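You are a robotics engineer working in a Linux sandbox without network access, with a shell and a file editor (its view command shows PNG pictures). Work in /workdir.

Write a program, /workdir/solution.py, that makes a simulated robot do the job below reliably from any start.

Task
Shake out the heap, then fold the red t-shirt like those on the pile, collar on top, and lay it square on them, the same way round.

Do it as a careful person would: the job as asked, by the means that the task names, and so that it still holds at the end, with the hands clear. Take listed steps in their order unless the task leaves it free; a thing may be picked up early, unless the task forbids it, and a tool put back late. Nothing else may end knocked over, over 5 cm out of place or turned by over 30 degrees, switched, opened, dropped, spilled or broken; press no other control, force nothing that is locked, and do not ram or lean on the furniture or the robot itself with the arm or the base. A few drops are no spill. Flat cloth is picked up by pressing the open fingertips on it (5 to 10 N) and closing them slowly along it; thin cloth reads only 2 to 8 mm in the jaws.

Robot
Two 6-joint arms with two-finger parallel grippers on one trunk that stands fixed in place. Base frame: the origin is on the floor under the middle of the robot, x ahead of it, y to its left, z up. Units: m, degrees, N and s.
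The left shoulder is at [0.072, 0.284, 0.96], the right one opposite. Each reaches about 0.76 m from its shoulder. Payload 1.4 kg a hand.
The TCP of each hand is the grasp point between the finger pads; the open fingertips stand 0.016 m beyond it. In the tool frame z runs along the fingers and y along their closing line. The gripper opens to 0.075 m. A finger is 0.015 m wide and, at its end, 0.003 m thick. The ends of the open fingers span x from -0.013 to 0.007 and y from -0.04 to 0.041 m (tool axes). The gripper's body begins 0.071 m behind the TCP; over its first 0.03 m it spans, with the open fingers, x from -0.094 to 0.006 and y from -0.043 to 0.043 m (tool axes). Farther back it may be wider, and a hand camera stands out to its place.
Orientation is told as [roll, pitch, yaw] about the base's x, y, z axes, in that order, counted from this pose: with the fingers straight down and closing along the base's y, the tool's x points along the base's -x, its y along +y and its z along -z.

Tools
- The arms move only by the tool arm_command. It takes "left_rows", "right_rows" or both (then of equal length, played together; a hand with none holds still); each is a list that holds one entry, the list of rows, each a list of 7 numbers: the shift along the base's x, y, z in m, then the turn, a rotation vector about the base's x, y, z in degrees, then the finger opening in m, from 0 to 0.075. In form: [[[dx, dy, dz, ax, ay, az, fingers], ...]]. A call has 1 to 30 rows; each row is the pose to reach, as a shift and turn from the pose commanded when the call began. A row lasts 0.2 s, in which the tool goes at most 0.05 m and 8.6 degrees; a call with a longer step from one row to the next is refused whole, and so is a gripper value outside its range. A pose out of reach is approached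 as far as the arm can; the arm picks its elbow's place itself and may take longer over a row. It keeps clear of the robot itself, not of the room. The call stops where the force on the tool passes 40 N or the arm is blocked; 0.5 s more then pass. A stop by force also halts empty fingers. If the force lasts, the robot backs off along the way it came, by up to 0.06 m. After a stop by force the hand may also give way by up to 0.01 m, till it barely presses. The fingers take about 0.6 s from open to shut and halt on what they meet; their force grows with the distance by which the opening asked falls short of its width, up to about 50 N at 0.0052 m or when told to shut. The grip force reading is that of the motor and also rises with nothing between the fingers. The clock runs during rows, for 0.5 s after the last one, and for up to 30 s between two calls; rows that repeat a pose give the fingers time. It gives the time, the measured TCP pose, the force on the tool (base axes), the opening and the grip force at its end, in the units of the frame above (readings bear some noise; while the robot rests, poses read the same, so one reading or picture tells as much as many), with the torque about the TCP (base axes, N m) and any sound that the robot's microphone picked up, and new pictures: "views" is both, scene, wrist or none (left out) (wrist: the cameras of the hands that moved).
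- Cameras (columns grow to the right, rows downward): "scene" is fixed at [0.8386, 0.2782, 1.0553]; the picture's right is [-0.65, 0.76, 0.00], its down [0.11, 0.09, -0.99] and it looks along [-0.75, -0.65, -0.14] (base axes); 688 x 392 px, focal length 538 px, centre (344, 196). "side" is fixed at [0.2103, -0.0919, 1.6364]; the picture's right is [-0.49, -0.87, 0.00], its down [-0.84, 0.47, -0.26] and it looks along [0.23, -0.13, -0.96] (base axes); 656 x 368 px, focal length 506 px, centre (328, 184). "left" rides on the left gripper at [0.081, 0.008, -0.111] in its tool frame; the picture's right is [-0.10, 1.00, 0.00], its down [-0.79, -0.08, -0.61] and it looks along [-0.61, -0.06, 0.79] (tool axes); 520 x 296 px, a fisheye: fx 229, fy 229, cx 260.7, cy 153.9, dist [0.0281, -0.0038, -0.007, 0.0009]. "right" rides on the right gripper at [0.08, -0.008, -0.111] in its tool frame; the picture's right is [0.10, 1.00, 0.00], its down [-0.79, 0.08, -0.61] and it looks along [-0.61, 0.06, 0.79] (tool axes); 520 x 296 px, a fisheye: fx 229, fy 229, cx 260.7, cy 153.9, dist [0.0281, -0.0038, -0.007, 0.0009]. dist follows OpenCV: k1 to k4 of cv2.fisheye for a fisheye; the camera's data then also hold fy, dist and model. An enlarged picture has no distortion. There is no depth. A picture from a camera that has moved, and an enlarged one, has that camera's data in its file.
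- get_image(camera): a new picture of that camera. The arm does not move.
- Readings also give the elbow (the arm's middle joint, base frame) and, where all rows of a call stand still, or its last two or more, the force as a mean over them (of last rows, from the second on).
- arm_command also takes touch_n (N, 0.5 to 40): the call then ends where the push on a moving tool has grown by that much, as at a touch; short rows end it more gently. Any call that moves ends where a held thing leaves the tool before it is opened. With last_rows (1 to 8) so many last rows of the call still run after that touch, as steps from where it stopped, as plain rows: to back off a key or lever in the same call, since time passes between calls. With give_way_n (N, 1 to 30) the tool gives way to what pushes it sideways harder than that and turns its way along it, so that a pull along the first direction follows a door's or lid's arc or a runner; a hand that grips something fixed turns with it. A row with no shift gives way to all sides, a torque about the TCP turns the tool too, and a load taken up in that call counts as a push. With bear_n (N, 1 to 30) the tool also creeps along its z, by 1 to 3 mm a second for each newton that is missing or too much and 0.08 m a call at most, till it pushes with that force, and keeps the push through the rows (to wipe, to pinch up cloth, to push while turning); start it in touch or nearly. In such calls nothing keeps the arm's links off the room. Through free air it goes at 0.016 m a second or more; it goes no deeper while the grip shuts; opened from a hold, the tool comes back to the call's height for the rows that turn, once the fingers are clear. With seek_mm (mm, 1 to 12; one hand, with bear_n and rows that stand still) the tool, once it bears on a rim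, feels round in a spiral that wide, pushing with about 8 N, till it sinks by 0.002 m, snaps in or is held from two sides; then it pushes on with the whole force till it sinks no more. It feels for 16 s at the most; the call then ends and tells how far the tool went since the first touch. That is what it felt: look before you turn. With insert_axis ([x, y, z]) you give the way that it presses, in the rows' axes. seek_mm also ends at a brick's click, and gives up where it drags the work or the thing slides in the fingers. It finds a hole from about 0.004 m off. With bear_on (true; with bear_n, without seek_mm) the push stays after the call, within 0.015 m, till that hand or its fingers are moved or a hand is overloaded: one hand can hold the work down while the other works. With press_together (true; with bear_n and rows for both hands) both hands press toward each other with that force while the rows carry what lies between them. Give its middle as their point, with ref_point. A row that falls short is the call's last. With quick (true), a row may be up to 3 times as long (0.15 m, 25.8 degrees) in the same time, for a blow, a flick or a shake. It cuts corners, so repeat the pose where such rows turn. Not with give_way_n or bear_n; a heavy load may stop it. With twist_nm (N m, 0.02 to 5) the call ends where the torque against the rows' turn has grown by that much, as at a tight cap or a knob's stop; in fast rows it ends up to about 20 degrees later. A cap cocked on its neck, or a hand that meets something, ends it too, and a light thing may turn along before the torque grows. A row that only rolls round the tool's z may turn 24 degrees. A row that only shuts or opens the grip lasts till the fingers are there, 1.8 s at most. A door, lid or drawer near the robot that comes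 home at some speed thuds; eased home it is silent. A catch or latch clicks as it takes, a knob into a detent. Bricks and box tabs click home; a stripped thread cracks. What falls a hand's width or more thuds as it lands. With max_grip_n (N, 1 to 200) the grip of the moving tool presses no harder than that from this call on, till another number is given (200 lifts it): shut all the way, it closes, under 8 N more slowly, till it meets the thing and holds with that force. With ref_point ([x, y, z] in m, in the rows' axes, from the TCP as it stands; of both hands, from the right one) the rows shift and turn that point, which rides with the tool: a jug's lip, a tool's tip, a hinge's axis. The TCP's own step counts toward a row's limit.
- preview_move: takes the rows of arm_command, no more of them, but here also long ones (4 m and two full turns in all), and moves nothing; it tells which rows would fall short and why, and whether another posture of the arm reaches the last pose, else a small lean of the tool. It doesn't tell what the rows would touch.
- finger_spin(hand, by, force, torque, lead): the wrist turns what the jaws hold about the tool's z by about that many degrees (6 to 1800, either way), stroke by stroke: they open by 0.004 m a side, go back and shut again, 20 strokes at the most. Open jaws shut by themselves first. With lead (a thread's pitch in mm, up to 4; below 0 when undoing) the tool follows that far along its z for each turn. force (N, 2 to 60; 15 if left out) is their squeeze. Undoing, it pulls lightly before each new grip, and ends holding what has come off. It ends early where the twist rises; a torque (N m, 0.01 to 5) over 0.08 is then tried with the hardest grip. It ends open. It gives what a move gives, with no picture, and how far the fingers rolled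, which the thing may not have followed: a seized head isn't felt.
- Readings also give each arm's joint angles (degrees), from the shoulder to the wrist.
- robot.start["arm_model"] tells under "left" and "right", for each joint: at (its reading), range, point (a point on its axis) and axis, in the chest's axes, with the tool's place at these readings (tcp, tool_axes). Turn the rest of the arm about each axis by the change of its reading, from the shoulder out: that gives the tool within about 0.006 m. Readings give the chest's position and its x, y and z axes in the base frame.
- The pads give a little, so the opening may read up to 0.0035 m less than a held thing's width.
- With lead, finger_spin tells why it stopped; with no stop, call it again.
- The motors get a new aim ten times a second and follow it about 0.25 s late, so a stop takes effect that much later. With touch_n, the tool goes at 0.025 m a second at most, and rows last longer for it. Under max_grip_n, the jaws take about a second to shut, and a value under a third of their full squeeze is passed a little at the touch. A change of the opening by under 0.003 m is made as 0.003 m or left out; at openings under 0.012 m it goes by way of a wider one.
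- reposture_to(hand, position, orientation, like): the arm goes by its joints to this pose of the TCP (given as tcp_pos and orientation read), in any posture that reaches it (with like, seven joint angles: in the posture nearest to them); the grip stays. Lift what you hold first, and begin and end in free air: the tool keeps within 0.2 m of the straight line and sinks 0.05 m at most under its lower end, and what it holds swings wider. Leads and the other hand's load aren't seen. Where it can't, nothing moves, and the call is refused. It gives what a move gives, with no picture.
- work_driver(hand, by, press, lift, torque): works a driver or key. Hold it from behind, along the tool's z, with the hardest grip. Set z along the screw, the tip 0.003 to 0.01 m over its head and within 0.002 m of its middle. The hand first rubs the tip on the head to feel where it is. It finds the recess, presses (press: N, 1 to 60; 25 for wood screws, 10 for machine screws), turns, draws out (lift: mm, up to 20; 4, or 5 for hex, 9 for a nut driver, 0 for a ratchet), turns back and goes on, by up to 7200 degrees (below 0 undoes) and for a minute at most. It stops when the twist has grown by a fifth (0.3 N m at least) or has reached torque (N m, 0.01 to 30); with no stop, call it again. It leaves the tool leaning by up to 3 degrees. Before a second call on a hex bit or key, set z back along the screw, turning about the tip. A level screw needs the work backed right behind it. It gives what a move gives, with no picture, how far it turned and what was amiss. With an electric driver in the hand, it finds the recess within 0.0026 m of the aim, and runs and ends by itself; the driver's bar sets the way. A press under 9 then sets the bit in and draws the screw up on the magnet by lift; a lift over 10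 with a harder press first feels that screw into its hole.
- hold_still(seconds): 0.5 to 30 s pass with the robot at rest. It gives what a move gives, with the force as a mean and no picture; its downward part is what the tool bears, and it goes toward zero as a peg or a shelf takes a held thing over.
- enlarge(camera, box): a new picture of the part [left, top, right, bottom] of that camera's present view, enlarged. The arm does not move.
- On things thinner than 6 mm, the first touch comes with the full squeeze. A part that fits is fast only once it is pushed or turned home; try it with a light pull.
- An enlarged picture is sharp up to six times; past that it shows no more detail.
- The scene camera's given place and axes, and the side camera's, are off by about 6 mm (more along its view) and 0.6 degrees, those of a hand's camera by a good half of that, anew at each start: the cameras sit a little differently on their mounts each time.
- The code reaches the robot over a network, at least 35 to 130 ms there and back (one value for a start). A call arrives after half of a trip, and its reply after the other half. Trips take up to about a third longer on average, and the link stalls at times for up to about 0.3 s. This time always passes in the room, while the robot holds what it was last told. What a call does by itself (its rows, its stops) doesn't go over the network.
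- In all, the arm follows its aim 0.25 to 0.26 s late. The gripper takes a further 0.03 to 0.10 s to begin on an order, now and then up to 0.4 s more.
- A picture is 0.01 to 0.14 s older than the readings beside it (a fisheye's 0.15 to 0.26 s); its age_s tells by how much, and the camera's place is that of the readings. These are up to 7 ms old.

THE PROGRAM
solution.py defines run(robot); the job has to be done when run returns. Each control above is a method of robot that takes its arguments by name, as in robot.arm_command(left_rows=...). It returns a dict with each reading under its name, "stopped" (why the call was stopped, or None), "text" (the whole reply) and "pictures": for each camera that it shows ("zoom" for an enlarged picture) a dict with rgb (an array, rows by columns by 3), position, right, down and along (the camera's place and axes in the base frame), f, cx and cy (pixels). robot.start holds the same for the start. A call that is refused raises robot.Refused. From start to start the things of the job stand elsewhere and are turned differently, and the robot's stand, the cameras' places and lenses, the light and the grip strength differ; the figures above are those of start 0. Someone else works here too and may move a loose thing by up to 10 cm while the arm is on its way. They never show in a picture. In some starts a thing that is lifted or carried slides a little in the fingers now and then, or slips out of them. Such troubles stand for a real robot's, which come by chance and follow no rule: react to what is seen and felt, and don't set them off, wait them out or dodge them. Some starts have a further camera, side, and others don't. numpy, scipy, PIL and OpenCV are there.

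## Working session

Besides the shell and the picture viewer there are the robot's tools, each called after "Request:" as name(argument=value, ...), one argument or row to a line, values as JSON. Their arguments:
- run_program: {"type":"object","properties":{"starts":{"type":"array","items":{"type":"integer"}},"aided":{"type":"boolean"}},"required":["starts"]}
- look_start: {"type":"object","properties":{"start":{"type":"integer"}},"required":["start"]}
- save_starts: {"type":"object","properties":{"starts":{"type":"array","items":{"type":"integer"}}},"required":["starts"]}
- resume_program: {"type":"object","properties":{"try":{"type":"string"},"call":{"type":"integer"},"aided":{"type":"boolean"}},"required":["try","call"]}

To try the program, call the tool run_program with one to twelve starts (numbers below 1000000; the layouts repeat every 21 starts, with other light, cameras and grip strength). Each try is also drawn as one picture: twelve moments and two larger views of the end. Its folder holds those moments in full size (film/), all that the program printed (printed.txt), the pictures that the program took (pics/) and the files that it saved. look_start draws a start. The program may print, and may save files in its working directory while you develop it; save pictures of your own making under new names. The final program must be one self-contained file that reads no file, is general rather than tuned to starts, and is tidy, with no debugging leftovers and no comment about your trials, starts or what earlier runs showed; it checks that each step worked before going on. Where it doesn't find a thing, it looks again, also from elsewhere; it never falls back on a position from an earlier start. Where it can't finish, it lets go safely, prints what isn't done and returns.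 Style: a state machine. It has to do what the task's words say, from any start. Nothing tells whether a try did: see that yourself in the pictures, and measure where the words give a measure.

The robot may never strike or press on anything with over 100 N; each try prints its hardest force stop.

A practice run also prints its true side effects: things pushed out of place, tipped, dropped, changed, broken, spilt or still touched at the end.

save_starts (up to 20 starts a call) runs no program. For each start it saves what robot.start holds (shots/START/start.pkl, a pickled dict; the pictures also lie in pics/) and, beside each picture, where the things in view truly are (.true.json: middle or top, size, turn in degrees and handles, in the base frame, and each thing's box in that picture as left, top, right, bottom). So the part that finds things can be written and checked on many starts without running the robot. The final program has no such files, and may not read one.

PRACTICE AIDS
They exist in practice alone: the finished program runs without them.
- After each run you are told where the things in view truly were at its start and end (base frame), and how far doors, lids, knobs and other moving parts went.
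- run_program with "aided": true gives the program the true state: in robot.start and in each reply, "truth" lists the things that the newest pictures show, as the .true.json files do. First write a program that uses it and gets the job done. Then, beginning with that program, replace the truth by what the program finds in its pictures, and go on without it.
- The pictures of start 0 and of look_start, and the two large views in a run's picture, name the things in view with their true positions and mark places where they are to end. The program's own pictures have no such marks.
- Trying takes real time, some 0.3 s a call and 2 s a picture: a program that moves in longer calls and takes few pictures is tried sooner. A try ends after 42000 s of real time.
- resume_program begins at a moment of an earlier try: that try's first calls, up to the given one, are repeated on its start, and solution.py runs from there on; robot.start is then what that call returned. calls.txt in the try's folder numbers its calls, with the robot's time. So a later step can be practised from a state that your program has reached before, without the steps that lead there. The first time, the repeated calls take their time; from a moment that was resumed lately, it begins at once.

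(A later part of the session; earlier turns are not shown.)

```bash
cd /workdir; ls; wc -l src/*.py; cat src/p1_geom.py src/p2_arms.py
```

```text
build.py
calib_an.py
coll.py
ed.py
exp
fake.py
hand_masks.pkl
layouts.py
mont.py
pics
res.py
runs
seq.py
shots
show.py
smoke.py
solution.py
src
st.py
start0
tools_tmp
top.py
tops.py
view
vs2.py
vsearch.py
   194 src/base.py
    41 src/dev.py
    91 src/e_common.py
    63 src/harness.py
   185 src/p1_geom.py
   141 src/p2_arms.py
   270 src/p3_cam.py
   114 src/p4_things.py
   174 src/p5_shirt.py
   289 src/p6_moves.py
   183 src/p7_slide.py
   366 src/p8_job.py
  1722 src/prog.py
  3833 total
"""Shake out a red t-shirt, fold it like those on the pile and lay it on them."""
from collections import Counter

import cv2
import numpy as np
from scipy.ndimage import map_coordinates
from scipy.optimize import least_squares
from scipy.spatial.transform import Rotation

HANDS = ('left', 'right')
TABLE_Z, TABLE_THICKNESS = 0.74, 0.03
UP = np.array([0., 0., 1.])


class Trouble(Exception):
    """A step did not work; the message says how."""


# ---------------------------------------------------------------- geometry

def rx(a):
    c, s = np.cos(np.radians(a)), np.sin(np.radians(a))
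    return np.array([[1, 0, 0], [0, c, -s], [0, s, c]])


def ry(a):
    c, s = np.cos(np.radians(a)), np.sin(np.radians(a))
    return np.array([[c, 0, s], [0, 1, 0], [-s, 0, c]])


def rz(a):
    c, s = np.cos(np.radians(a)), np.sin(np.radians(a))
    return np.array([[c, -s, 0], [s, c, 0], [0, 0, 1]])


def to_rotvec(R):
    return Rotation.from_matrix(R).as_rotvec(degrees=True)


def from_rotvec(v):
    return Rotation.from_rotvec(v, degrees=True).as_matrix()


def heading(v):
    return np.degrees(np.arctan2(v[..., 1], v[..., 0]))


def wrap(a, period=360):
    return (a + period / 2) % period - period / 2


def unit(v):
    return v / np.linalg.norm(v, axis=-1, keepdims=True)


def turned(vectors, angles):
    c, s = np.cos(np.radians(angles)), np.sin(np.radians(angles))
    return np.stack([c * vectors[..., 0] - s * vectors[..., 1], s * vectors[..., 0] + c * vectors[..., 1]], -1)


def towards(angle):
    return turned(np.array([1., 0.]), angle)


def at_height(xy, z):
    xy = np.asarray(xy, float)[..., :2]
    return np.concatenate([xy, np.full(xy.shape[:-1] + (1,), z)], -1)


class Frame:
    """A place and heading on the table: u runs along the heading, v to its left."""

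    def __init__(self, x, y, angle):
        self.origin, self.angle = np.array([x, y], float), float(angle)
        self.axes, self.place = rz(angle)[:2, :2], np.array([x, y, angle], float)

    def world(self, uv):
        return self.origin + np.asarray(uv, float) @ self.axes.T

    def local(self, xy):
        return (np.asarray(xy, float)[..., :2] - self.origin) @ self.axes

    def moved(self, uv, turn=0.):
        return Frame(*self.world(uv), self.angle + turn)


# -------------------------------------------------------------- kinematics

DOWN = np.diag([-1., 1., -1.])
SIDE = {'left': 1., 'right': -1.}
BASE = {'left': np.array([0.06, 0.3, 0.96]), 'right': np.array([0.06, -0.3, 0.96])}
UPPER_ARM, FOREARM, FOREARM_RISE, WRIST_LINK = 0.264, 0.245, 0.06, 0.074
WRIST_TO_TCP = np.array([0.044, 0., 0.1663])
TCP_TO_CAMERA = np.array([0.081, 0., -0.111])
TRUNK_FRONT, TRUNK_TOP = 0.165, 0.93
FINGERTIP = 0.016
JOINT_LOW = np.array([-148., -88., 25., -88., 2., -118.])  # a straighter elbow misreads forces
JOINT_HIGH = np.array([173., 118., 175., 88., 178., 118.])


def tool(yaw=0., lean=0., roll=0.):
    """Fingers down, leaned towards the heading `yaw`, closing across it unless rolled."""
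    return rz(yaw) @ ry(-lean) @ rz(roll) @ DOWN


def forward(hand, q):
    s = -SIDE[hand]
    R = rz(s * q[0])
    p = BASE[hand] + R @ [0.02, 0, 0]
    R = R @ ry(q[1])
    p = p + R @ [0, 0, UPPER_ARM]
    R = R @ ry(q[2] - 90)
    p = p + R @ [FOREARM, 0, FOREARM_RISE]
    R = R @ ry(q[3] - 90)
    p = p + R @ [0, 0, -WRIST_LINK]
    R = R @ rx(-s * (q[4] - 90)) @ rz(-s * q[5]) @ DOWN
    return p + R @ WRIST_TO_TCP, R


def inverse(hand, p, R):
    s = -SIDE[hand]
    w = p - R @ WRIST_TO_TCP - BASE[hand]
    azimuth = heading(w)
    M = rz(-azimuth) @ R @ DOWN
    pitch = np.arctan2(M[0, 2], M[2, 2])
    swing = np.degrees(np.arcsin(np.clip(-M[1, 2], -1, 1)))
    roll = np.degrees(np.arctan2(M[1, 0], M[1, 1]))
    x = np.hypot(w[0], w[1]) - 0.02 + WRIST_LINK * np.sin(pitch)
    z = w[2] + WRIST_LINK * np.cos(pitch)
    fore = np.hypot(FOREARM, FOREARM_RISE)
    c = (x * x + z * z - UPPER_ARM ** 2 - fore ** 2) / (2 * UPPER_ARM * fore)
    if abs(c) > 1:
        return None
    bend = np.arccos(c)
    q2 = np.degrees(np.arctan2(x, z) - np.arctan2(fore * np.sin(bend), UPPER_ARM + fore * c))
    q3 = np.degrees(bend + np.arctan2(FOREARM_RISE, FOREARM))
    return np.array([s * azimuth, q2, q3, np.degrees(pitch) - q2 - q3 + 180, 90 - s * swing, -s * roll])


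def misplacement(hand, joints, errors):
    """How the hand is truly turned (a rotation vector) and shifted if its joints are off their readings by these errors."""
    (p, R), (true_p, true_R) = forward(hand, joints), forward(hand, joints + errors)
    return to_rotvec(true_R @ R.T), true_p - p


def slack(hand, p, R):
    """Degrees left to the nearest joint limit; negative when the pose is out of reach."""
    q = inverse(hand, np.asarray(p, float), R)
    return -99. if q is None else min((q - JOINT_LOW).min(), (JOINT_HIGH - q).min())


def within_reach(hand, p, R, most=0.06):
    """The pose itself or, if it lies just beyond the arm's reach, the nearest one towards the shoulder."""
    inward = unit(BASE[hand] - p + R @ WRIST_TO_TCP)
    for distance in np.arange(0, most, 0.002):
        if inverse(hand, p + (distance - 0.003) * inward, R) is not None and slack(hand, p + distance * inward, R) > 0.5:
            return p + distance * inward, R
    return p, R


def trunk_gap(p, R):
    """How far the hand's camera and wrist stay in front of the trunk."""
    return min((p + R @ TCP_TO_CAMERA)[0] - 0.02, (p - R @ WRIST_TO_TCP)[0] - 0.037) - TRUNK_FRONT


def arms_gap(poses):
    """Roughly the clearance between the two arms in these poses."""
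    def points(hand, p, R):
        q = inverse(hand, p, R)
        turn = rz(-SIDE[hand] * q[0])
        shoulder = BASE[hand] + turn @ [0.02, 0, 0]
        elbow, forearm = shoulder + turn @ ry(q[1]) @ [0, 0, UPPER_ARM], turn @ ry(q[1] + q[2] - 90)
        bend, wrist = elbow + forearm @ [FOREARM, 0, FOREARM_RISE], p - R @ WRIST_TO_TCP
        links = ((shoulder, elbow), (elbow + forearm @ [0.05, 0, FOREARM_RISE], bend), (bend, wrist), (wrist, p),
                 (p - 0.11 * R[:, 2], p + R @ TCP_TO_CAMERA))
        return np.vstack([np.linspace(*link, 9) for link in links])

    left, right = (points(h, *poses[h]) for h in HANDS)
    radii = np.repeat([0.06, 0.047, 0.061, 0.02, 0.012], 9)
    return (np.linalg.norm(left[:, None] - right, axis=-1) - radii - radii[:, None]).min()


def read_pose(reply, hand):
    turn = Rotation.from_euler('xyz', reply[hand + '_orientation'], degrees=True)
    return np.array(reply[hand + '_tcp_pos']), turn.as_matrix() @ DOWN


def leaning(hand, p, yaw=0., lean=0., roll=0.):
    """The pose at p, within reach, whose lean and roll are nearest to the wished ones."""
    p = np.array(p, float)
    rolls = np.linspace(roll, 0, 1 + int(abs(roll) / 8))
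    for _, t, r in sorted((abs(t - lean) + abs(r - roll) / 2, t, r) for t in range(-30, 111, 2) for r in rolls):
        R = tool(yaw, t, r)
        if slack(hand, p, R) > 4 and (p[2] > TRUNK_TOP or trunk_gap(p, R) > 0):
            return p, R
    raise Trouble(f'the {hand} hand cannot reach {np.round(p, 2)}')


# ------------------------------------------------------------------ motion

class Arms:
    """Keeps the commanded poses and sends rows to the robot."""

    def __init__(self, robot, joint_errors):
        self.robot, self.reply, self.joint_errors = robot, robot.start, joint_errors
        self.aim = {h: read_pose(self.reply, h) for h in HANDS}
        self.opening = {h: self.width(h) if self.width(h) > 0.015 else 0. for h in HANDS}
        self.in_step, self.deeper, self.least_gap = True, {h: 0. for h in HANDS}, -0.005

    def width(self, hand):
        return min(self.reply[hand + '_gripper_width'], 0.075)

    def holds(self, hand):
        return self.opening[hand] == 0 and self.width(hand) > 0.0008

    def lag(self, hand):
        """How far the hand has stayed off its commanded place."""
        return read_pose(self.reply, hand)[0] - self.aim[hand][0]

    def command_for(self, hand, p, R):
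        """The pose to command for the hand to come to this one in spite of its joints' errors."""
        p, R = within_reach(hand, np.array(p, float), R, 0.15)
        joints = inverse(hand, p, R)
        if joints is not None:
            error = misplacement(hand, joints, self.joint_errors[hand])[1] * [1, 1, 0.5]
            p = p - np.minimum(error, [max(trunk_gap(p, R), 0), np.inf, np.inf])
        return p, R

    def path(self, *hands):
        return Path(self, hands or HANDS)

    def play(self, rows, views=None, **options):
        count = len(next(iter(rows.values())))
        for first in range(0, count, 30):
            part = {h: r[first:first + 30] for h, r in rows.items()}
            arguments = {h + '_rows': [[[*map(float, p - self.aim[h][0]), *map(float, to_rotvec(R @ self.aim[h][1].T)),
                                         float(opening)] for p, R, opening in r]] for h, r in part.items()}
            if views and first + 30 >= count:
                arguments['views'] = views
            try:
                self.reply = self.robot.arm_command(**arguments, **options)
            except self.robot.Refused as refusal:
                raise Trouble(f'a move was refused: {refusal}')
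            short = next((line for line in self.reply['text'].splitlines() if 'out of reach' in line), None)
            cut = self.reply['stopped'] or short
            for h, r in part.items():
                self.aim[h] = read_pose(self.reply, h) if cut else r[-1][:2]
                self.opening[h] = r[-1][2] if not cut else self.width(h) if self.width(h) > 0.015 else 0.
            if cut:
                self.in_step &= not short
                self.least_gap += 0.025 * ('other arm' in cut)
                raise Trouble(cut)
        return self.reply

    def get_in_step(self):
        """After a move fell short, the commanded poses are known only roughly: set them anew."""
        if not self.in_step:
            for hand, (p, R) in self.aim.items():
                angles = Rotation.from_matrix(R @ DOWN).as_euler('xyz', degrees=True)
                try:
                    self.reply = self.robot.reposture_to(hand=hand, position=p.tolist(), orientation=angles.tolist(),
                                                         like=self.reply[hand + '_joint angles'])
                except self.robot.Refused:
                    self.aim[hand] = read_pose(self.reply, hand)
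            self.in_step = True


class Path:
    """Rows for one or both hands, put together stretch by stretch."""

    def __init__(self, arms, hands):
        self.arms, self.rows = arms, {h: [] for h in hands}
        self.at, self.opening = dict(arms.aim), dict(arms.opening)

    @staticmethod
    def _between(hand, start, goal, count, by_joints):
        """Poses along the straight line or, if so wished or that leaves the reach, along the joints' way."""
        steps = np.arange(1, count + 1) / count
        turn = to_rotvec(goal[1] @ start[1].T)
        line = [within_reach(hand, start[0] + (goal[0] - start[0]) * s, from_rotvec(turn * s) @ start[1]) for s in steps]
        a, b = inverse(hand, *start), inverse(hand, *goal)
        if a is None or b is None or not by_joints and all(slack(hand, *pose) > 0.4 for pose in line):
            return line
        return [forward(hand, a + (b - a) * s) for s in steps]

    def _move(self, goals, step=0.047, turn=8.3, rows=1, by_joints=False, opening=None):
        """Move the given hands together, in as few rows as the step and turn per row allow."""
        goals = {h: within_reach(h, *goal, 0.15) for h, goal in goals.items()}
        while True:
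            poses = {h: self._between(h, self.at[h], g, rows, by_joints) for h, g in goals.items()}
            need = max([max(np.linalg.norm(b[0] - a[0]) / step, np.linalg.norm(to_rotvec(b[1] @ a[1].T)) / turn)
                        for h in poses for a, b in zip([self.at[h]] + poses[h], poses[h])], default=0)
            if need <= 1 or rows > 90:
                break
            rows = max(rows + 1, int(rows * need))
        for h in self.rows:
            begin = self.opening[h]
            if h in goals:
                self.at[h] = goals[h]
                self.opening[h] = begin if opening is None else opening
            widths = np.linspace(begin, self.opening[h], rows + 1)[1:]
            self.rows[h] += [(*pose, w) for pose, w in zip(poses.get(h, [self.at[h]] * rows), widths)]
        return self

    def to(self, goals, **how):
        return self._move({h: self.arms.command_for(h, *goal) for h, goal in goals.items()}, **how)

    def each_by(self, shifts, **how):
        return self._move({h: (self.at[h][0] + shift, self.at[h][1]) for h, shift in shifts.items()}, **how)

    def by(self, shift, hands=None, **how):
        return self.each_by({h: shift for h in hands or self.rows}, **how)

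    def wait(self, rows=1):
        return self._move({}, rows=rows)

    def fingers(self, opening, hands=None):
        """Set the opening for the rows that follow."""
        self.opening.update({h: opening for h in hands or self.rows})
        return self

    def run(self, **options):
        rows, self.rows = self.rows, {h: [] for h in self.rows}
        reply = self.arms.play(rows, **options)
        self.at, self.opening = dict(self.arms.aim), dict(self.arms.opening)
        return reply
```

```bash
cd /workdir; cat src/p6_moves.py
```

```text
# ---------------------------------------------------------- handling cloth

ASIDE = {h: forward(h, [-10, 0, 55, 82, 90, 0]) for h in HANDS}
PINCH_Z = TABLE_Z + 0.002


def other(hand):
    return HANDS[1 - HANDS.index(hand)]


def viewpoint(point):
    """The right hand's pose for looking down on this point, past the fingers."""
    outward = np.asarray(point) - BASE['right'][:2]
    past = np.interp(np.linalg.norm(outward), [0.235, 0.32, 0.55], [0, 20, 20])
    return forward('right', [min(heading(outward) + past, 62), 9, 33, 77, 105, -108])


def fingertips_at(hand, point, yaw=0., free=20., lean=0., room=4.):
    """A pose with the fingertips at the point, closing across `yaw` give or take `free`, and fairly upright."""
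    options = [(abs(t - lean) + 30 * (d / max(free, 1)) ** 2, yaw + d, t)
               for d in np.arange(-free, free + 1, 5.) for t in range(-30, 47, 2)]
    for _, y, t in sorted(options):
        R = tool(y, t)
        p = np.asarray(point, float) - FINGERTIP * R[:, 2]
        if trunk_gap(p, R) > 0 and slack(hand, p, R) > room and slack(hand, p + 0.05 * UP, R) > 1:
            return p, R
    raise Trouble(f'the {hand} hand cannot reach {np.round(point, 2)}')


def nearest_to(hand, point, yaw, free, lean=0.):
    """The same, but a point that is too far away is drawn in towards the shoulder."""
    inward = unit(at_height(BASE[hand] - point, 0))
    for distance in np.arange(0.004, 0.15, 0.008):
        try:
            fingertips_at(hand, point + (distance - 0.008) * inward, yaw, free, lean, room=2)
            return fingertips_at(hand, point + max(distance - 0.004, 0) * inward, yaw, free, lean, room=5)
        except Trouble:
            continue
    raise Trouble(f'the {hand} hand cannot reach {np.round(point, 2)}')


def crosswise(hand, point, axis, tilt=0.):
    """A pose with the fingertips at the point that closes along `axis`.

    The fingers point towards the other hand, to keep the wrists apart, and forward by about `tilt`.
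    """
    options = [(abs(t - tilt) + 0.7 * abs(inward - 35), t, inward) for t in range(-30, 91, 3) for inward in range(0, 66, 5)]
    for _, t, inward in sorted(options):
        R = rz(axis) @ ry(-t) @ tool(-90 * SIDE[hand], inward)
        p = np.asarray(point, float) - FINGERTIP * R[:, 2]
        if slack(hand, p, R) > 4:
            return p, R
    raise Trouble(f'the {hand} hand cannot reach {np.round(point, 2)}')


def raised(poses, height):
    return {h: (p + height * UP, R) for h, (p, R) in poses.items()}


def shifted(poses, offsets):
    return {h: (p + at_height(offsets[h], 0), R) for h, (p, R) in poses.items()}


def aim(path, cloth, poses, opening):
    """Hover over the poses for a pinch; returns how far each hand sees the cloth off its pose."""
    reply = path.fingers(opening, list(poses)).to(raised(poses, 0.05), by_joints=True).wait(2).run(views='wrist')
    return {h: np.maximum(cloth.offset(reply, h, p + FINGERTIP * R[:, 2]), [-trunk_gap(p, R), -np.inf]) for h, (p, R) in poses.items()}


def pinch(path, poses, opening=0.035, lift=0.015):
    """Press the open fingertips on the cloth, close them along it and raise it a little.

    The arm is soft, the more so the farther it reaches: how far it stays above its command tells how hard it presses.
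    """
    arms, hands = path.arms, list(poses)

    def by_reach(hand, values):
        return np.interp(np.linalg.norm((poses[hand][0] - BASE[hand])[:2]), [0.3, 0.5, 0.62], values)

    path.fingers(opening, hands).to(raised(poses, 0.05), by_joints=True).to(raised(poses, 0.012), step=0.02)
    path.to({h: (p - by_reach(h, [0.006, 0.011, 0.016]) * UP, R) for h, (p, R) in poses.items()}, rows=3).by(-0.0005 * UP, hands)
    try:
        path.run()
        missing = {h: by_reach(h, [0.008, 0.017, 0.026]) + arms.deeper[h] - arms.lag(h)[2] for h in hands}
        path.each_by({h: -np.clip(missing[h], -0.006, 0.014) * UP for h in hands})
        path.by(0.002 * UP, hands, opening=0.014, rows=3).by(0.001 * UP, hands, opening=0.).by(0.003 * UP, hands, rows=3)
        path.to(raised(poses, lift), step=0.02).run()
    except Trouble as trouble:
        for h in hands:
            arms.deeper[h] -= 0.003 * (h in str(trouble) and 'force' in str(trouble))
        raise
    for h in hands:
        if not arms.holds(h):
            arms.deeper[h] = min(arms.deeper[h] + 0.0015, 0.004)
            raise Trouble(f'the {h} hand caught no cloth')


def let_go(path, hands=HANDS, opening=0.03):
    return path.by(0.001 * UP, hands, opening=opening).by(0.002 * UP, hands, rows=2)


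def draw_back(path, hands=HANDS):
    return path.each_by({h: 0.02 * UP - 0.05 * path.at[h][1][:, 2] for h in hands}, step=0.03)


class Spread:
    """The shirt, held by two pinches. Each hand keeps its turn against the line between them, so that nothing twists."""

    def __init__(self, arms, poses):
        left, right = (poses[h][0] for h in HANDS)
        self.arms, self.half_span, self.taken_at = arms, max(np.linalg.norm(left - right) / 2, 0.125), (left + right) / 2
        self.rolls = {h: wrap(heading(poses[h][1][:, 1]) - heading(left - right)) for h in HANDS}

    def at(self, x, z, lean, y=0.):
        return {h: leaning(h, [x, y + SIDE[h] * self.half_span, z], 0, lean, np.clip(self.rolls[h], -100, 100)) for h in HANDS}

    def lift(self):
        self.arms.path().to(self.at(0.43, 1.04, 45, self.taken_at[1] / 2)).to(self.at(0.45, 1.27, 75)).run()

    def stretch(self, most):
        """Part the hands until the cloth holds them back."""
        while self.half_span < most:
            self.half_span = min(self.half_span + 0.02, most)
            self.arms.path().to(self.at(0.45, 1.27, 75)).run()
            held_back = (self.arms.lag('right') - self.arms.lag('left'))[1] / 2
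            if held_back > 0.009:
                self.half_span -= held_back
                break

    def shake(self):
        path = self.arms.path()
        for x, z in 3 * [(0.53, 1.21), (0.42, 1.3)]:
            path.to(self.at(x, z, 75), step=0.1495, turn=25).wait(1)
        path.to(self.at(0.45, 1.27, 75)).run(quick=True)

    def put_down(self, path):
        draw_back(let_go(path)).run()

    def lay_away(self, hem_x):
        """Let the lower edge down on the table and lay the rest out beyond it."""
        y, far_x = max(self.half_span - 0.235, 0), max(hem_x + 0.3, 0.66)
        near_x = max(far_x - 0.39, 0.3)
        path = self.arms.path().to(self.at(near_x, 1.17, 60, y)).wait(2).to(self.at(near_x, 1.09, 50, y))
        self.put_down(path.to(self.at(far_x, TABLE_Z + 0.04, 40, y), step=0.04))

    def fling(self, hem_x):
        """Swing the hanging shirt out over the table, draw it down flat towards the robot and let go."""
        path = self.arms.path()
        path.to(self.at(0.33, 1.22, 70)).run()
        for x, z, lean in ((0.42, 1.22, 70), (0.55, 1.21, 78), (0.66, 1.17, 82), (0.67, 1.15, 82), (0.67, 1.04, 74),
                           (0.63, 0.91, 54), (0.57, 0.83, 36)):
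            path.to(self.at(x, z, lean), step=0.149, turn=25)
        path.run(quick=True)
        self.draw_to(hem_x)

    def draw_to(self, hem_x):
        self.put_down(self.arms.path().to(self.at(hem_x + 0.015, TABLE_Z + 0.028, 4), step=0.035))

    def lay_crossed(self, near, far):
        """Lay the shirt down to the right, with the left hand's pinch at the far point and the right hand's at the near one."""
        def pose(hand, point, turn, lean):
            yaw = heading(point - BASE[hand]) * 0.75
            return leaning(hand, point, yaw, lean, np.clip(self.rolls[hand] + turn - yaw, -90, 90))

        def at(y, z, turn, lean):
            line = max((far[0] - near[0]) / 2, 0.11) * towards(90 + turn)
            return {h: pose(h, at_height([far[0], y] - abs(line) * [1, 0] + SIDE[h] * line, z), turn, lean) for h in HANDS}

        hem_x = max(near[0], 0.38)
        path = self.arms.path().to(self.at(0.45, 1.04, 45)).to(self.at(hem_x, 1.15, 55, -0.15)).wait(1)
        path.to(self.at(hem_x, 0.98, 40, -0.15)).to(at(-0.15, 0.86, -65, 32)).to(at(far[1] - 0.04, TABLE_Z + 0.03, -70, 28), step=0.035)
        draw_back(let_go(path, ['left']), ['left']).to({'left': ASIDE['left']}, by_joints=True)
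        path.to({'right': pose('right', at_height(near, TABLE_Z + 0.026), -70, 20)}, step=0.035)
        draw_back(let_go(path, ['right']), ['right']).run()


def fold_side(arms, cloth, shirt, hand):
    """Turn the side next to this hand over: it takes the sleeve and the other hand the corner of the hem.

    The other hand goes first, and leans over with the cloth, which also makes room for this one.
    """
    side, helper = SIDE[hand], other(hand)
    holds = {hand: cloth.sleeve_hold(shirt, side), helper: cloth.hem_corner(shirt, side) + [0.022, -0.012]}
    taken_up = {hand: np.interp(holds[hand][1], [0.185, 0.215], [0.026, 0.006]), helper: 0.042}
    offsets = {h: np.zeros(2) for h in HANDS}
    upright = fingertips_at(helper, at_height(shirt.world(holds[helper] * [1, side]), PINCH_Z), shirt.angle, 20, room=8)[1]

    def at(h, angle, above=0., beyond=0.):
        (u, v), c, s = holds[h], np.cos(np.radians(angle)), np.sin(np.radians(angle))
        radius = v - FOLD_LINE - taken_up[h] / 2
        point = at_height(shirt.world([u, side * (v - radius * (1 - c) - beyond)]) + offsets[h], PINCH_Z + above + 0.7 * radius * s)
        if h == hand:
            return {h: nearest_to(h, point, shirt.angle - side * min(angle / 6, 15), 15)}
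        R = from_rotvec(side * np.interp(angle, [0, 60, 180], [0, 42, 50]) * at_height(towards(shirt.angle), 0)) @ upright
        return {h: (point - FINGERTIP * R[:, 2], R)}

    def both(*where):
        return {**at(hand, *where), **at(helper, *where)}

    waiting = {hand: leaning(hand, [0.5, side * 0.36, 0.92], 0, 15)}
    path = arms.path().fingers(0.035).to({**waiting, **at(helper, 0, 0.12)}, by_joints=True)
    offsets.update(aim(path, cloth, at(helper, 0), 0.035))
    pinch(path, at(helper, 0), lift=0.012)
    path.to(at(helper, 60, 0.01))
    offsets.update(aim(path, cloth, at(hand, 0), 0.035))
    pinch(path, at(hand, 0), lift=0.012)
    for angle in (55, 90, 130, 165):
        path.to(both(angle, 0.01), step=0.035)
    let_go(path.to(both(180, 0.014, -0.003)), opening=0.025).to(both(180, 0.024, 0.013))
    path.to({**raised(at(hand, 180, 0.024, 0.013), 0.06), **at(helper, 180, 0.06, 0.08)}, step=0.03)
    path.to({**waiting, **at(helper, 180, 0.12, 0.15)}, by_joints=True).run()


def across(frame, u, z, half, tilt=0.):
    """Poses for both hands on the two sides of a strip, closing along it."""
    return {h: crosswise(h, at_height(frame.world([u, SIDE[h] * half]), z), frame.angle, tilt) for h in HANDS}


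def fold_hem_to_collar(arms, cloth, strip, half, table_edge):
    """Draw the strip nearer by its hem, then turn the hem over to the collar."""
    half, start = max(half - 0.016, 0.07), max(0.012, table_edge + 0.025 - strip.origin[0])
    end = 0.365 - start
    path = arms.path().fingers(0.035).to(across(strip, start, PINCH_Z + 0.08, half + 0.04), by_joints=True)
    offsets = aim(path, cloth, across(strip, start, PINCH_Z, half), 0.035)

    def at(u, z, tilt=0.):
        return shifted(across(strip, u, z, half, tilt), offsets)

    pinch(path, at(start, PINCH_Z))
    strip = strip.moved([min(0.225 - strip.origin[0], 0), 0])
    path.to(at(start, 0.765), step=0.03)
    for share, z, tilt in ((0.08, 0.83, 0), (0.25, 0.89, -10), (0.5, 0.915, -20), (0.78, 0.87, -30), (0.93, 0.81, -30), (1, 0.78, -30)):
        path.to(at(start + share * (end - start), z, tilt), step=0.04)
    let_go(path).to(at(end + 0.025, 0.795, -30)).by(0.06 * UP)
    path.each_by({h: np.array([-0.08, SIDE[h] * 0.08, 0.03]) for h in HANDS}).run()


def swing_round(arms, parcel, near_x):
    """Pinch the left end of the fold and lead it round, so that the folded shirt trails half round on the table."""
    def at(point, turn, z):
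        azimuth = heading(point - BASE['right'][:2])
        for lean in range(0, 50, 2):
            R = tool(azimuth, lean, parcel.angle - 60 + turn - azimuth)
            p = at_height(point, z) - FINGERTIP * R[:, 2]
            if slack('right', p, R) > 4:
                break
        return {'right': (p, R)}

    hold, radius, first_turn = parcel.world(parcel.half * [-1, 1] + [0.018, -0.02]), 0.16, 30
    path = arms.path('right')
    pinch(path, at(hold, 0, PINCH_Z + 0.006), opening=0.05, lift=0.012)
    nearest = np.array([near_x, 0.085])
    path.to(at(nearest, first_turn, TABLE_Z + 0.02), step=0.025)
    pivot = nearest - radius * towards(parcel.angle + 140 + first_turn)
    for turn in np.linspace(first_turn, 180 - parcel.angle, 11)[1:]:
        path.to(at(pivot + radius * towards(parcel.angle + 140 + turn), turn, TABLE_Z + 0.02), step=0.025)
    draw_back(let_go(path.wait(1), ['right']), ['right']).run()


LAY = dict(opening=0.05, inset=0.016, tilt=30, comb=False)


def lay_on_pile(arms, cloth, parcel, z, pile):
    """Lift the folded shirt, which lies at height z, by its fold and lay it on the pile, the collar first and facing up."""
    def at(frame, u, height, tilt, wider=0.006):
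        return shifted(across(frame, u, height, np.clip(parcel.half[1] - 0.012, 0.07, 0.08) + wider, tilt), offsets)

    inward, length = 1 if abs(parcel.angle) < 90 else -1, 2 * parcel.half[0] + 0.009
    fold = parcel.moved([-parcel.half[0], 0], wrap(parcel.angle, 180) - parcel.angle)
    offsets, inset = {h: np.zeros(2) for h in HANDS}, LAY['inset'] * inward
    path = arms.path().fingers(LAY['opening']).to(at(fold, inset, z + 0.09, 15 * inward, 0.036), by_joints=True)
    offsets = aim(path, cloth, at(fold, inset, z + 0.008, 15 * inward, 0.), LAY['opening'])
    pinch(path, at(fold, inset, z + 0.008, 15 * inward, 0.), opening=LAY['opening'], lift=0.02)
    for u, height in ((0.04, 0.13), (0.1, 0.23), (0.08, 0.28)):
        path.to(at(fold, u * inward, z + height, 10), step=0.04)
    collar = pile.moved([length / 2 + 0.012, 0])
    path.to(at(collar, 0.04, PILE_TOP + length + 0.02, 10), step=0.04).wait(1)
    path.to(at(collar, 0.035, PILE_TOP + length - 0.01, 10), step=0.02).wait(2)
    for angle in (20, 40, 60, 78, 90):
        c, s = abs(np.cos(np.radians(angle))), np.sin(np.radians(angle))
        path.to(at(collar, 0.035 - (length + 0.02) * s ** 1.35, PILE_TOP + 0.018 + (length - 0.028) * c ** 1.35,
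                   10 + angle / 90 * (LAY['tilt'] - 10)), step=0.03)
    let_go(path.wait(2), opening=0.035)
    if LAY['comb']:
        path.to(at(collar, -length - 0.025, PILE_TOP + 0.028, LAY['tilt']), step=0.015)
    path.to(at(collar, -length - (0.03 if LAY['comb'] else 0.015), PILE_TOP + 0.05, LAY['tilt']), step=0.02).by(0.06 * UP)
    path.by([0, 0.12, 0.04], ['left']).run()
```

```bash
cd /workdir; cat src/p8_job.py
```

```text
# ----------------------------------------------------------------- the job

MIDDLE, RIGHT, FAR_RIGHT = np.array([(0.48, 0.), (0.5, -0.33), (0.52, -0.72)])
WORK_AREA = Box(0.55, 0., 0, [0.35, 0.24])
CLEAR_NECKLINE, FAINT_NECKLINE = 7.5, 0.
MOST_VISITS = {'inspect_shirt': 14, 'fetch_pile': 12, 'return_pile': 14}


class Job:
    """A state machine: each state looks, checks what was done before, takes one step and returns the next state."""

    def __init__(self, robot):
        self.eyes = Eyes(robot)
        self.arms = Arms(robot, self.eyes.joint_errors)
        self.visits = Counter()
        self.tray = self.tray_home = self.pile = self.pile_home = None
        self.shirt_at, self.shirt, self.parcel = RIGHT, None, None
        self.laid, self.hem_shakes, self.sleeve_shakes, self.necklines = None, 0, 0, []
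        self.pile_away, self.stacked, self.given_up = False, False, False
        self.not_done = []

    def run(self):
        state = self.find_table
        while state:
            self.visits[state.__name__] += 1
            if self.visits[state.__name__] > MOST_VISITS.get(state.__name__, 6):
                state = self.give_up(state)
                continue
            try:
                state = state()
            except Trouble as trouble:
                print(f'{state.__name__}: {trouble}')
                self.free_hands()
        print('Not done: ' + '; '.join(self.not_done) if self.not_done else 'The shirt lies folded on the pile.')

    def give_up(self, state):
        """Note what is left undone and go on to what can still be put back."""
        if state == self.finish:
            return None
        if state == self.return_tray:
            self.not_done.append('the tray is not back in its place')
            return self.finish
        if state == self.return_pile:
            self.not_done.append('the pile is not back in its place')
        else:
            self.not_done.append(f'the shirt is not folded on the pile ({state.__name__} failed)')
        self.given_up = True
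        if self.pile_away and state != self.return_pile:
            return self.return_pile
        return self.return_tray if self.tray_home else self.finish

    def free_hands(self):
        """Put down whatever the hands still hold, and raise them."""
        arms = self.arms
        for _ in range(3):
            try:
                path = arms.path()
                carrying = [h for h in HANDS if arms.holds(h) and arms.aim[h][0][2] > TABLE_Z + 0.2]
                if len(carrying) == 1:
                    idle = other(carrying[0])
                    path.fingers(0.04, [idle]).to({idle: ASIDE[idle]}, by_joints=True)
                for x, z, lean in ((0.55, 1.15, 75), (0.56, 0.9, 45), (self.hem_x + 0.1, 0.78, 10)) if carrying else ():
                    y, half_span = 0.05 * self.pile_away, 0.125 * (len(carrying) - 1)
                    path.to({h: leaning(h, [x, y + SIDE[h] * half_span, z], 0, lean) for h in carrying})
                low = [h for h in HANDS if path.at[h][0][2] < TABLE_Z + 0.2]
                draw_back(let_go(path), low).by(0.04 * UP, low).run(max_grip_n=200)
                return arms.get_in_step()
            except Trouble as trouble:
                print(f'freeing the hands: {trouble}')

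    # ---- looking

    @property
    def hem_x(self):
        """How far from the robot to lay the hem."""
        return np.clip(self.eyes.corner[0] + 0.015, 0.295, 0.39)

    def look(self, point):
        goals = {'right': viewpoint(point)}
        if np.linalg.norm(self.arms.aim['left'][0] - ASIDE['left'][0]) > 0.05:
            goals['left'] = ASIDE['left']
        path = self.arms.path(*goals).to(goals, by_joints=True, opening=0.).wait(2)
        return self.eyes.survey(path.run(views='wrist'), 'right')

    def find(self, name, finder, point):
        """Look for a thing where it should be, then all along the table; returns it and the view."""
        for place in (point, point + [0, 0.12], point - [0, 0.12], MIDDLE, RIGHT, FAR_RIGHT):
            view = self.look(place)
            thing = finder(self.eyes, view)
            if thing:
                return thing, view
        raise Trouble(f'the {name} is not to be seen')

    def find_shirt(self):
        cloth = self.find('shirt', find_cloth, self.shirt_at)[0]
        if cloth.top.in_sight(cloth.outline).mean() < 0.95 and np.linalg.norm(cloth.middle - self.shirt_at) > 0.04:
            cloth = self.find('shirt', find_cloth, cloth.middle)[0]
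        self.shirt_at = cloth.middle
        return cloth

    # ---- making room

    def find_table(self):
        arms, eyes = self.arms, self.eyes
        if not eyes.calibrate(arms.reply):
            swing = 12 * self.visits['find_table']
            goals = {'left': forward('left', [swing - 30, 2, 44, 81, 60, 112]), 'right': viewpoint(MIDDLE - [0, swing / 500])}
            if not eyes.calibrate(arms.path().to(goals, by_joints=True, opening=0.).wait(2).run(views='wrist')):
                raise Trouble("the table's corner is not to be seen")
        near, left = eyes.corner
        goals = {'left': leaning('left', [near + 0.07, left - 0.08, 0.83], 0, -16), 'right': viewpoint(MIDDLE)}
        eyes.calibrate(arms.path().to(goals, by_joints=True, opening=0.).wait(2).run(views='wrist'))
        return self.park_tray

    def park_tray(self):
        """Slide the tray out of the only place that both hands reach."""
        self.tray = self.find('tray', find_tray, self.tray.origin if self.tray else MIDDLE)[0].lengthwise(45)
        if WORK_AREA.gap(self.tray.place, self.tray.half) > 0:
            return self.inspect_shirt
        self.tray_home = self.tray_home or self.tray
        self.tray = slide_tray(self.arms, self.tray, Frame(min(self.eyes.corner[0] + 0.54, 0.79), -0.39, 0))
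        return self.park_tray

    # ---- spreading the shirt out

    def inspect_shirt(self):
        """Judge how the shirt lies, and take the step that brings it nearer to lying flat on its face.

        Hanging by its hem lets the shoulders fall out, and hanging by its sleeves lets the hem fall out.
        """
        cloth = self.find_shirt()
        if self.laid == 'crossed':
            return self.shake_by_ends(cloth, [cloth.tip(*end) for end in zip((100, 55), self.crossed_sleeves)])
        corners, likeness = cloth.hem()
        if self.laid == 'upright' and likeness > 0.6:
            left, right = corners
            self.shirt, half = cloth.body(Frame(*(left + right) / 2, heading(left - right) - 90), HALF_WIDTH)
            flaw = cloth.flaw(self.shirt, half)
            if not flaw and self.face_up(cloth):
                return self.cross_sleeves(cloth)
            if not flaw and self.hem_shakes < 2 and self.shirt.local(cloth.neck(self.shirt).origin)[0] < LENGTH - 0.023:
                flaw = 'the collar is tucked under'
            if not flaw and self.shirt.origin[0] > self.hem_x + 0.05:
                self.take_hem(cloth, corners).draw_to(self.hem_x)
                self.laid = 'upright'
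                return self.inspect_shirt
            if not flaw and abs(self.shirt.angle) < 9 and abs(self.shirt.origin[1]) < 0.04:
                return self.fold_left
            if self.hem_shakes < 2:
                return self.shake_by_hem(cloth, corners)
        if self.laid and self.sleeve_shakes < 3:
            self.sleeve_shakes += 1
            return self.shake_by_ends(cloth, cloth.sleeve_tips() if self.laid == 'upright' else cloth.sleeve_tips_askew())
        self.sleeve_shakes = 0
        return self.shake_by_ends(cloth)

    def face_up(self, cloth):
        """Whether the front of the collar shows; after two turns, the face that shows it better counts as the front."""
        self.necklines.append(neckline(self.eyes, cloth.view, cloth.neck(self.shirt), CLOTH_Z))
        return self.necklines[-1] > (CLEAR_NECKLINE if len(self.necklines) < 3 else max(CLEAR_NECKLINE, np.mean(self.necklines)))

    def grips(self, cloth, tips, inset, yaws, free):
        points = [np.maximum(cloth.inside(tip, inset), [self.eyes.corner[0] + 0.012, -np.inf]) for tip in tips]
        return {h: fingertips_at(h, at_height(point, PINCH_Z), yaw, free) for h, point, yaw in zip(HANDS, points, yaws)}

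    def take(self, cloth, poses, opening):
        path = self.arms.path().fingers(opening)
        path.to({h: (p + [0, SIDE[h] * 0.04, 0.12], R) for h, (p, R) in poses.items()}, by_joints=True)
        poses = shifted(poses, aim(path, cloth, poses, opening))
        pinch(path, poses, opening, lift=0.03)
        self.shirt_at, self.laid = MIDDLE, None
        return Spread(self.arms, poses)

    def take_hem(self, cloth, corners):
        return self.take(cloth, self.grips(cloth, corners, 0.014, (0, 0), 25), 0.04)

    def shake_by_ends(self, cloth, *wished):
        """Take the shirt by the wished pair of tips, or else by tips that lie far apart, and shake it out."""
        inset, opening = (0.014, 0.035) if self.laid else (0.008, 0.03)
        pairs = cloth.far_ends()
        for tips in (*wished, *pairs[:max(3, len(pairs) // 10)]):
            try:
                poses = self.grips(cloth, tips, inset, [heading(tip - BASE[h][:2]) for h, tip in zip(HANDS, tips)], 30)
            except Trouble:
                continue
            if min(arms_gap(poses), arms_gap(raised(poses, 0.05))) < self.arms.least_gap:
                continue
            held = self.take(cloth, poses, opening)
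            held.lift()
            held.stretch(0.28)
            held.shake()
            held.stretch(0.28)
            held.lay_away(self.hem_x)
            self.hem_shakes, self.laid = 0, 'askew' if held.half_span > 0.255 else 'upright'
            return self.inspect_shirt
        return self.draw_to_middle(cloth)

    def draw_to_middle(self, cloth, height=0.):
        """With one hand, lay the shirt where both reach it."""
        hand = 'left' if self.shirt_at[1] > 0 else 'right'
        tip = cloth.tip(heading(np.array([self.hem_x, 0]) - self.shirt_at))
        point = at_height(cloth.inside(tip, 0.012 + height / 2), PINCH_Z + height)
        path = self.arms.path().to({other(hand): ASIDE[other(hand)]}, by_joints=True)
        pinch(path, {hand: fingertips_at(hand, point, heading(point - BASE[hand]), 60)}, lift=0.03)
        path.to({hand: leaning(hand, [self.hem_x + 0.12, -SIDE[hand] * (0.06 + 2 * height), 0.79 + height], SIDE[hand] * -40)}, step=0.035)
        draw_back(let_go(path, [hand]), [hand]).run()
        self.shirt_at, self.laid = MIDDLE, None
        return self.inspect_shirt

    def shake_by_hem(self, cloth, corners):
        held = self.take_hem(cloth, corners)
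        self.hem_shakes += 1
        held.lift()
        held.stretch(HALF_WIDTH - 0.01)
        if self.hem_shakes > 1:
            held.shake()
        held.fling(self.hem_x)
        self.laid = 'upright'
        return self.inspect_shirt

    @property
    def crossed_sleeves(self):
        return np.array([(self.hem_x + 0.05, 0.12), (np.clip(self.hem_x + 0.25, 0.58, 0.64), -0.02)])

    def cross_sleeves(self, cloth):
        """Lay the sleeves down crossed: when each hand then takes the other one, the shirt turns over."""
        points = {h: self.shirt.world(cloth.sleeve_hold(self.shirt, SIDE[h]) * [1, SIDE[h]]) for h in HANDS}
        poses = {h: nearest_to(h, at_height(point, PINCH_Z), self.shirt.angle, 15) for h, point in points.items()}
        self.take(cloth, poses, 0.035).lay_crossed(*self.crossed_sleeves)
        self.laid = 'crossed'
        return self.inspect_shirt

    # ---- folding

    def start_over(self, flaw):
        print(f'starting over: {flaw}')
        self.laid, self.stacked = None, False
        return self.return_pile if self.pile_away else self.inspect_shirt

    def fold_left(self):
        return self.fold('left', self.fold_right)

    def fold_right(self):
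        return self.fold('right', self.fold_in_half)

    def fold(self, hand, then):
        cloth, side = self.find_shirt(), SIDE[hand]
        shirt = self.shirt = cloth.follow(self.shirt, side)
        flaw = cloth.flaw_of_side(shirt, side) or hand == 'right' and cloth.flaw_of_fold(shirt, 1)
        if flaw:
            return self.start_over(flaw)
        fold_side(self.arms, cloth, shirt, hand)
        return then

    def fold_in_half(self):
        cloth = self.find_shirt()
        strip, half = cloth.body(self.shirt, FOLD_LINE)
        strip = cloth.headed_for_neck(Frame(*strip.origin, self.shirt.angle))
        flaw = cloth.flaw_of_fold(strip, 1) or cloth.flaw_of_fold(strip, -1)
        if flaw:
            return self.start_over(flaw)
        fold_hem_to_collar(self.arms, cloth, strip, half, self.eyes.corner[0])
        self.shirt_at = np.array([0.55, strip.origin[1]])
        return self.turn_round

    def find_parcel(self, angle, z=TABLE_Z):
        """The folded shirt, headed for its collar, which lies roughly this way (None if it has come undone), and its cloth."""
        cloth = Cloth(self.eyes, self.find_shirt().view, z + 0.7 * SHIRT_HEIGHT)
        parcel = find_parcel(cloth.top)
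        parcel = parcel and parcel.turned_to(angle)
        folded = parcel and (abs(2 * parcel.half - [PARCEL_LENGTH, 2 * FOLD_LINE]) < 0.04).all()
        return parcel if folded else None, cloth

    def turn_round(self):
        """Turn the folded shirt so that, flipped onto the pile, it has its collar where the pile's are."""
        parcel = self.find_parcel(0)[0]
        if not parcel:
            return self.start_over('the folded shirt is not square')
        swing_round(self.arms, parcel, max(0.29, self.eyes.corner[0] - 0.02))
        self.shirt_at = MIDDLE
        return self.check_turn

    def check_turn(self):
        self.parcel = self.find_parcel(180)[0]
        if not self.parcel or abs(wrap(self.parcel.angle - 180)) > 25:
            return self.start_over('the folded shirt did not turn as a whole')
        return self.fetch_pile

    # ---- stacking

    def slide_pile(self, goal, tolerance, holds_for, move, obstacles):
        """Slide the pile one arc further; returns False once it is at the goal, or can't come nearer."""
        def allowed(places):
            free = [box.gap(places, self.pile.half) > 0.02 for box in obstacles if box]
            return np.all(free + [places[:, 0] > self.eyes.corner[0] + 0.05], axis=0)

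        plan = plan_slide(self.pile, goal, np.array(tolerance), holds_for, allowed)
        if plan:
            self.pile_away = True
            move(self.arms, plan[0], self.pile.place, plan[1])
            self.pile = Box(*plan[1], self.pile.half)
        return bool(plan)

    def fetch_pile(self):
        pile, view = self.find('pile', find_pile, self.pile.origin if self.pile else FAR_RIGHT)
        if not self.pile_away:
            pile = pile.lengthwise(0)
            ends = [neckline(self.eyes, view, pile.moved([sign * pile.half[0], 0], 90 - 90 * sign), PILE_TOP) for sign in (1, -1)]
            self.pile = self.pile_home = pile.turned_to(pile.angle + (180 if ends[1] > max(2 * ends[0], CLEAR_NECKLINE) else 0))
        self.pile = Box(*pile.lengthwise(self.pile.angle).place, self.pile_home.half)
        beside = self.parcel.corners()[:, 1].min() - self.pile.half[1] - 0.045
        goal = np.array([max(0.42, self.eyes.corner[0] + 0.08), min(beside, -0.22), 0])
        if self.slide_pile(goal, (0.02, 0.015, 6), tow_holds, tow, [self.tray, self.parcel]):
            return self.fetch_pile
        if np.linalg.norm(self.pile.origin - goal[:2]) > 0.06:
            raise Trouble('the pile cannot be brought within reach of both hands')
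        return self.stack

    def stack(self):
        parcel, cloth = self.find_parcel(self.parcel.angle)
        if not parcel:
            return self.start_over('the folded shirt has come undone')
        lay_on_pile(self.arms, cloth, parcel, TABLE_Z, self.pile)
        self.shirt_at = self.pile.origin
        return self.check_stack

    def check_stack(self):
        parcel, cloth = self.find_parcel(self.pile.angle, PILE_TOP)
        if not parcel or neckline(self.eyes, cloth.view, parcel.moved([parcel.half[0], 0]), cloth.top.z) < FAINT_NECKLINE:
            self.draw_to_middle(cloth, PILE_HEIGHT)
            return self.start_over('the shirt does not lie folded with its collar on top')
        if abs(self.pile.local(parcel.corners()) - self.pile.local(self.pile.corners())).max() > 0.03 and self.visits['check_stack'] < 3:
            lay_on_pile(self.arms, cloth, parcel, PILE_TOP, self.pile)
            return self.check_stack
        self.stacked = True
        return self.return_pile

    # ---- tidying up

    def return_pile(self):
        pile = self.find('pile', find_stack if self.stacked else find_pile, self.pile.origin)[0]
        self.pile = Box(*pile.turned_to(self.pile.angle).place, self.pile_home.half)
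        if self.slide_pile(self.pile_home.place, (0.014, 0.014, 7), push_holds, push, [self.tray]):
            return self.return_pile
        if np.linalg.norm(self.pile.origin - self.pile_home.origin) > 0.045:
            raise Trouble('the pile cannot be pushed to its place')
        self.pile_away = False
        return self.return_tray if self.stacked or self.given_up else self.inspect_shirt

    def return_tray(self):
        home = self.tray_home
        if home:
            self.tray = self.find('tray', find_tray, self.tray.origin)[0].lengthwise(45)
        if not home or np.linalg.norm(self.tray.origin - home.origin) < 0.03 and abs(self.tray.angle - home.angle) < 14:
            return self.finish
        self.tray = slide_tray(self.arms, self.tray, home)
        return self.return_tray

    def finish(self):
        self.arms.path().to(ASIDE, by_joints=True, opening=0.04).run()


def run(robot):
    Job(robot).run()
```

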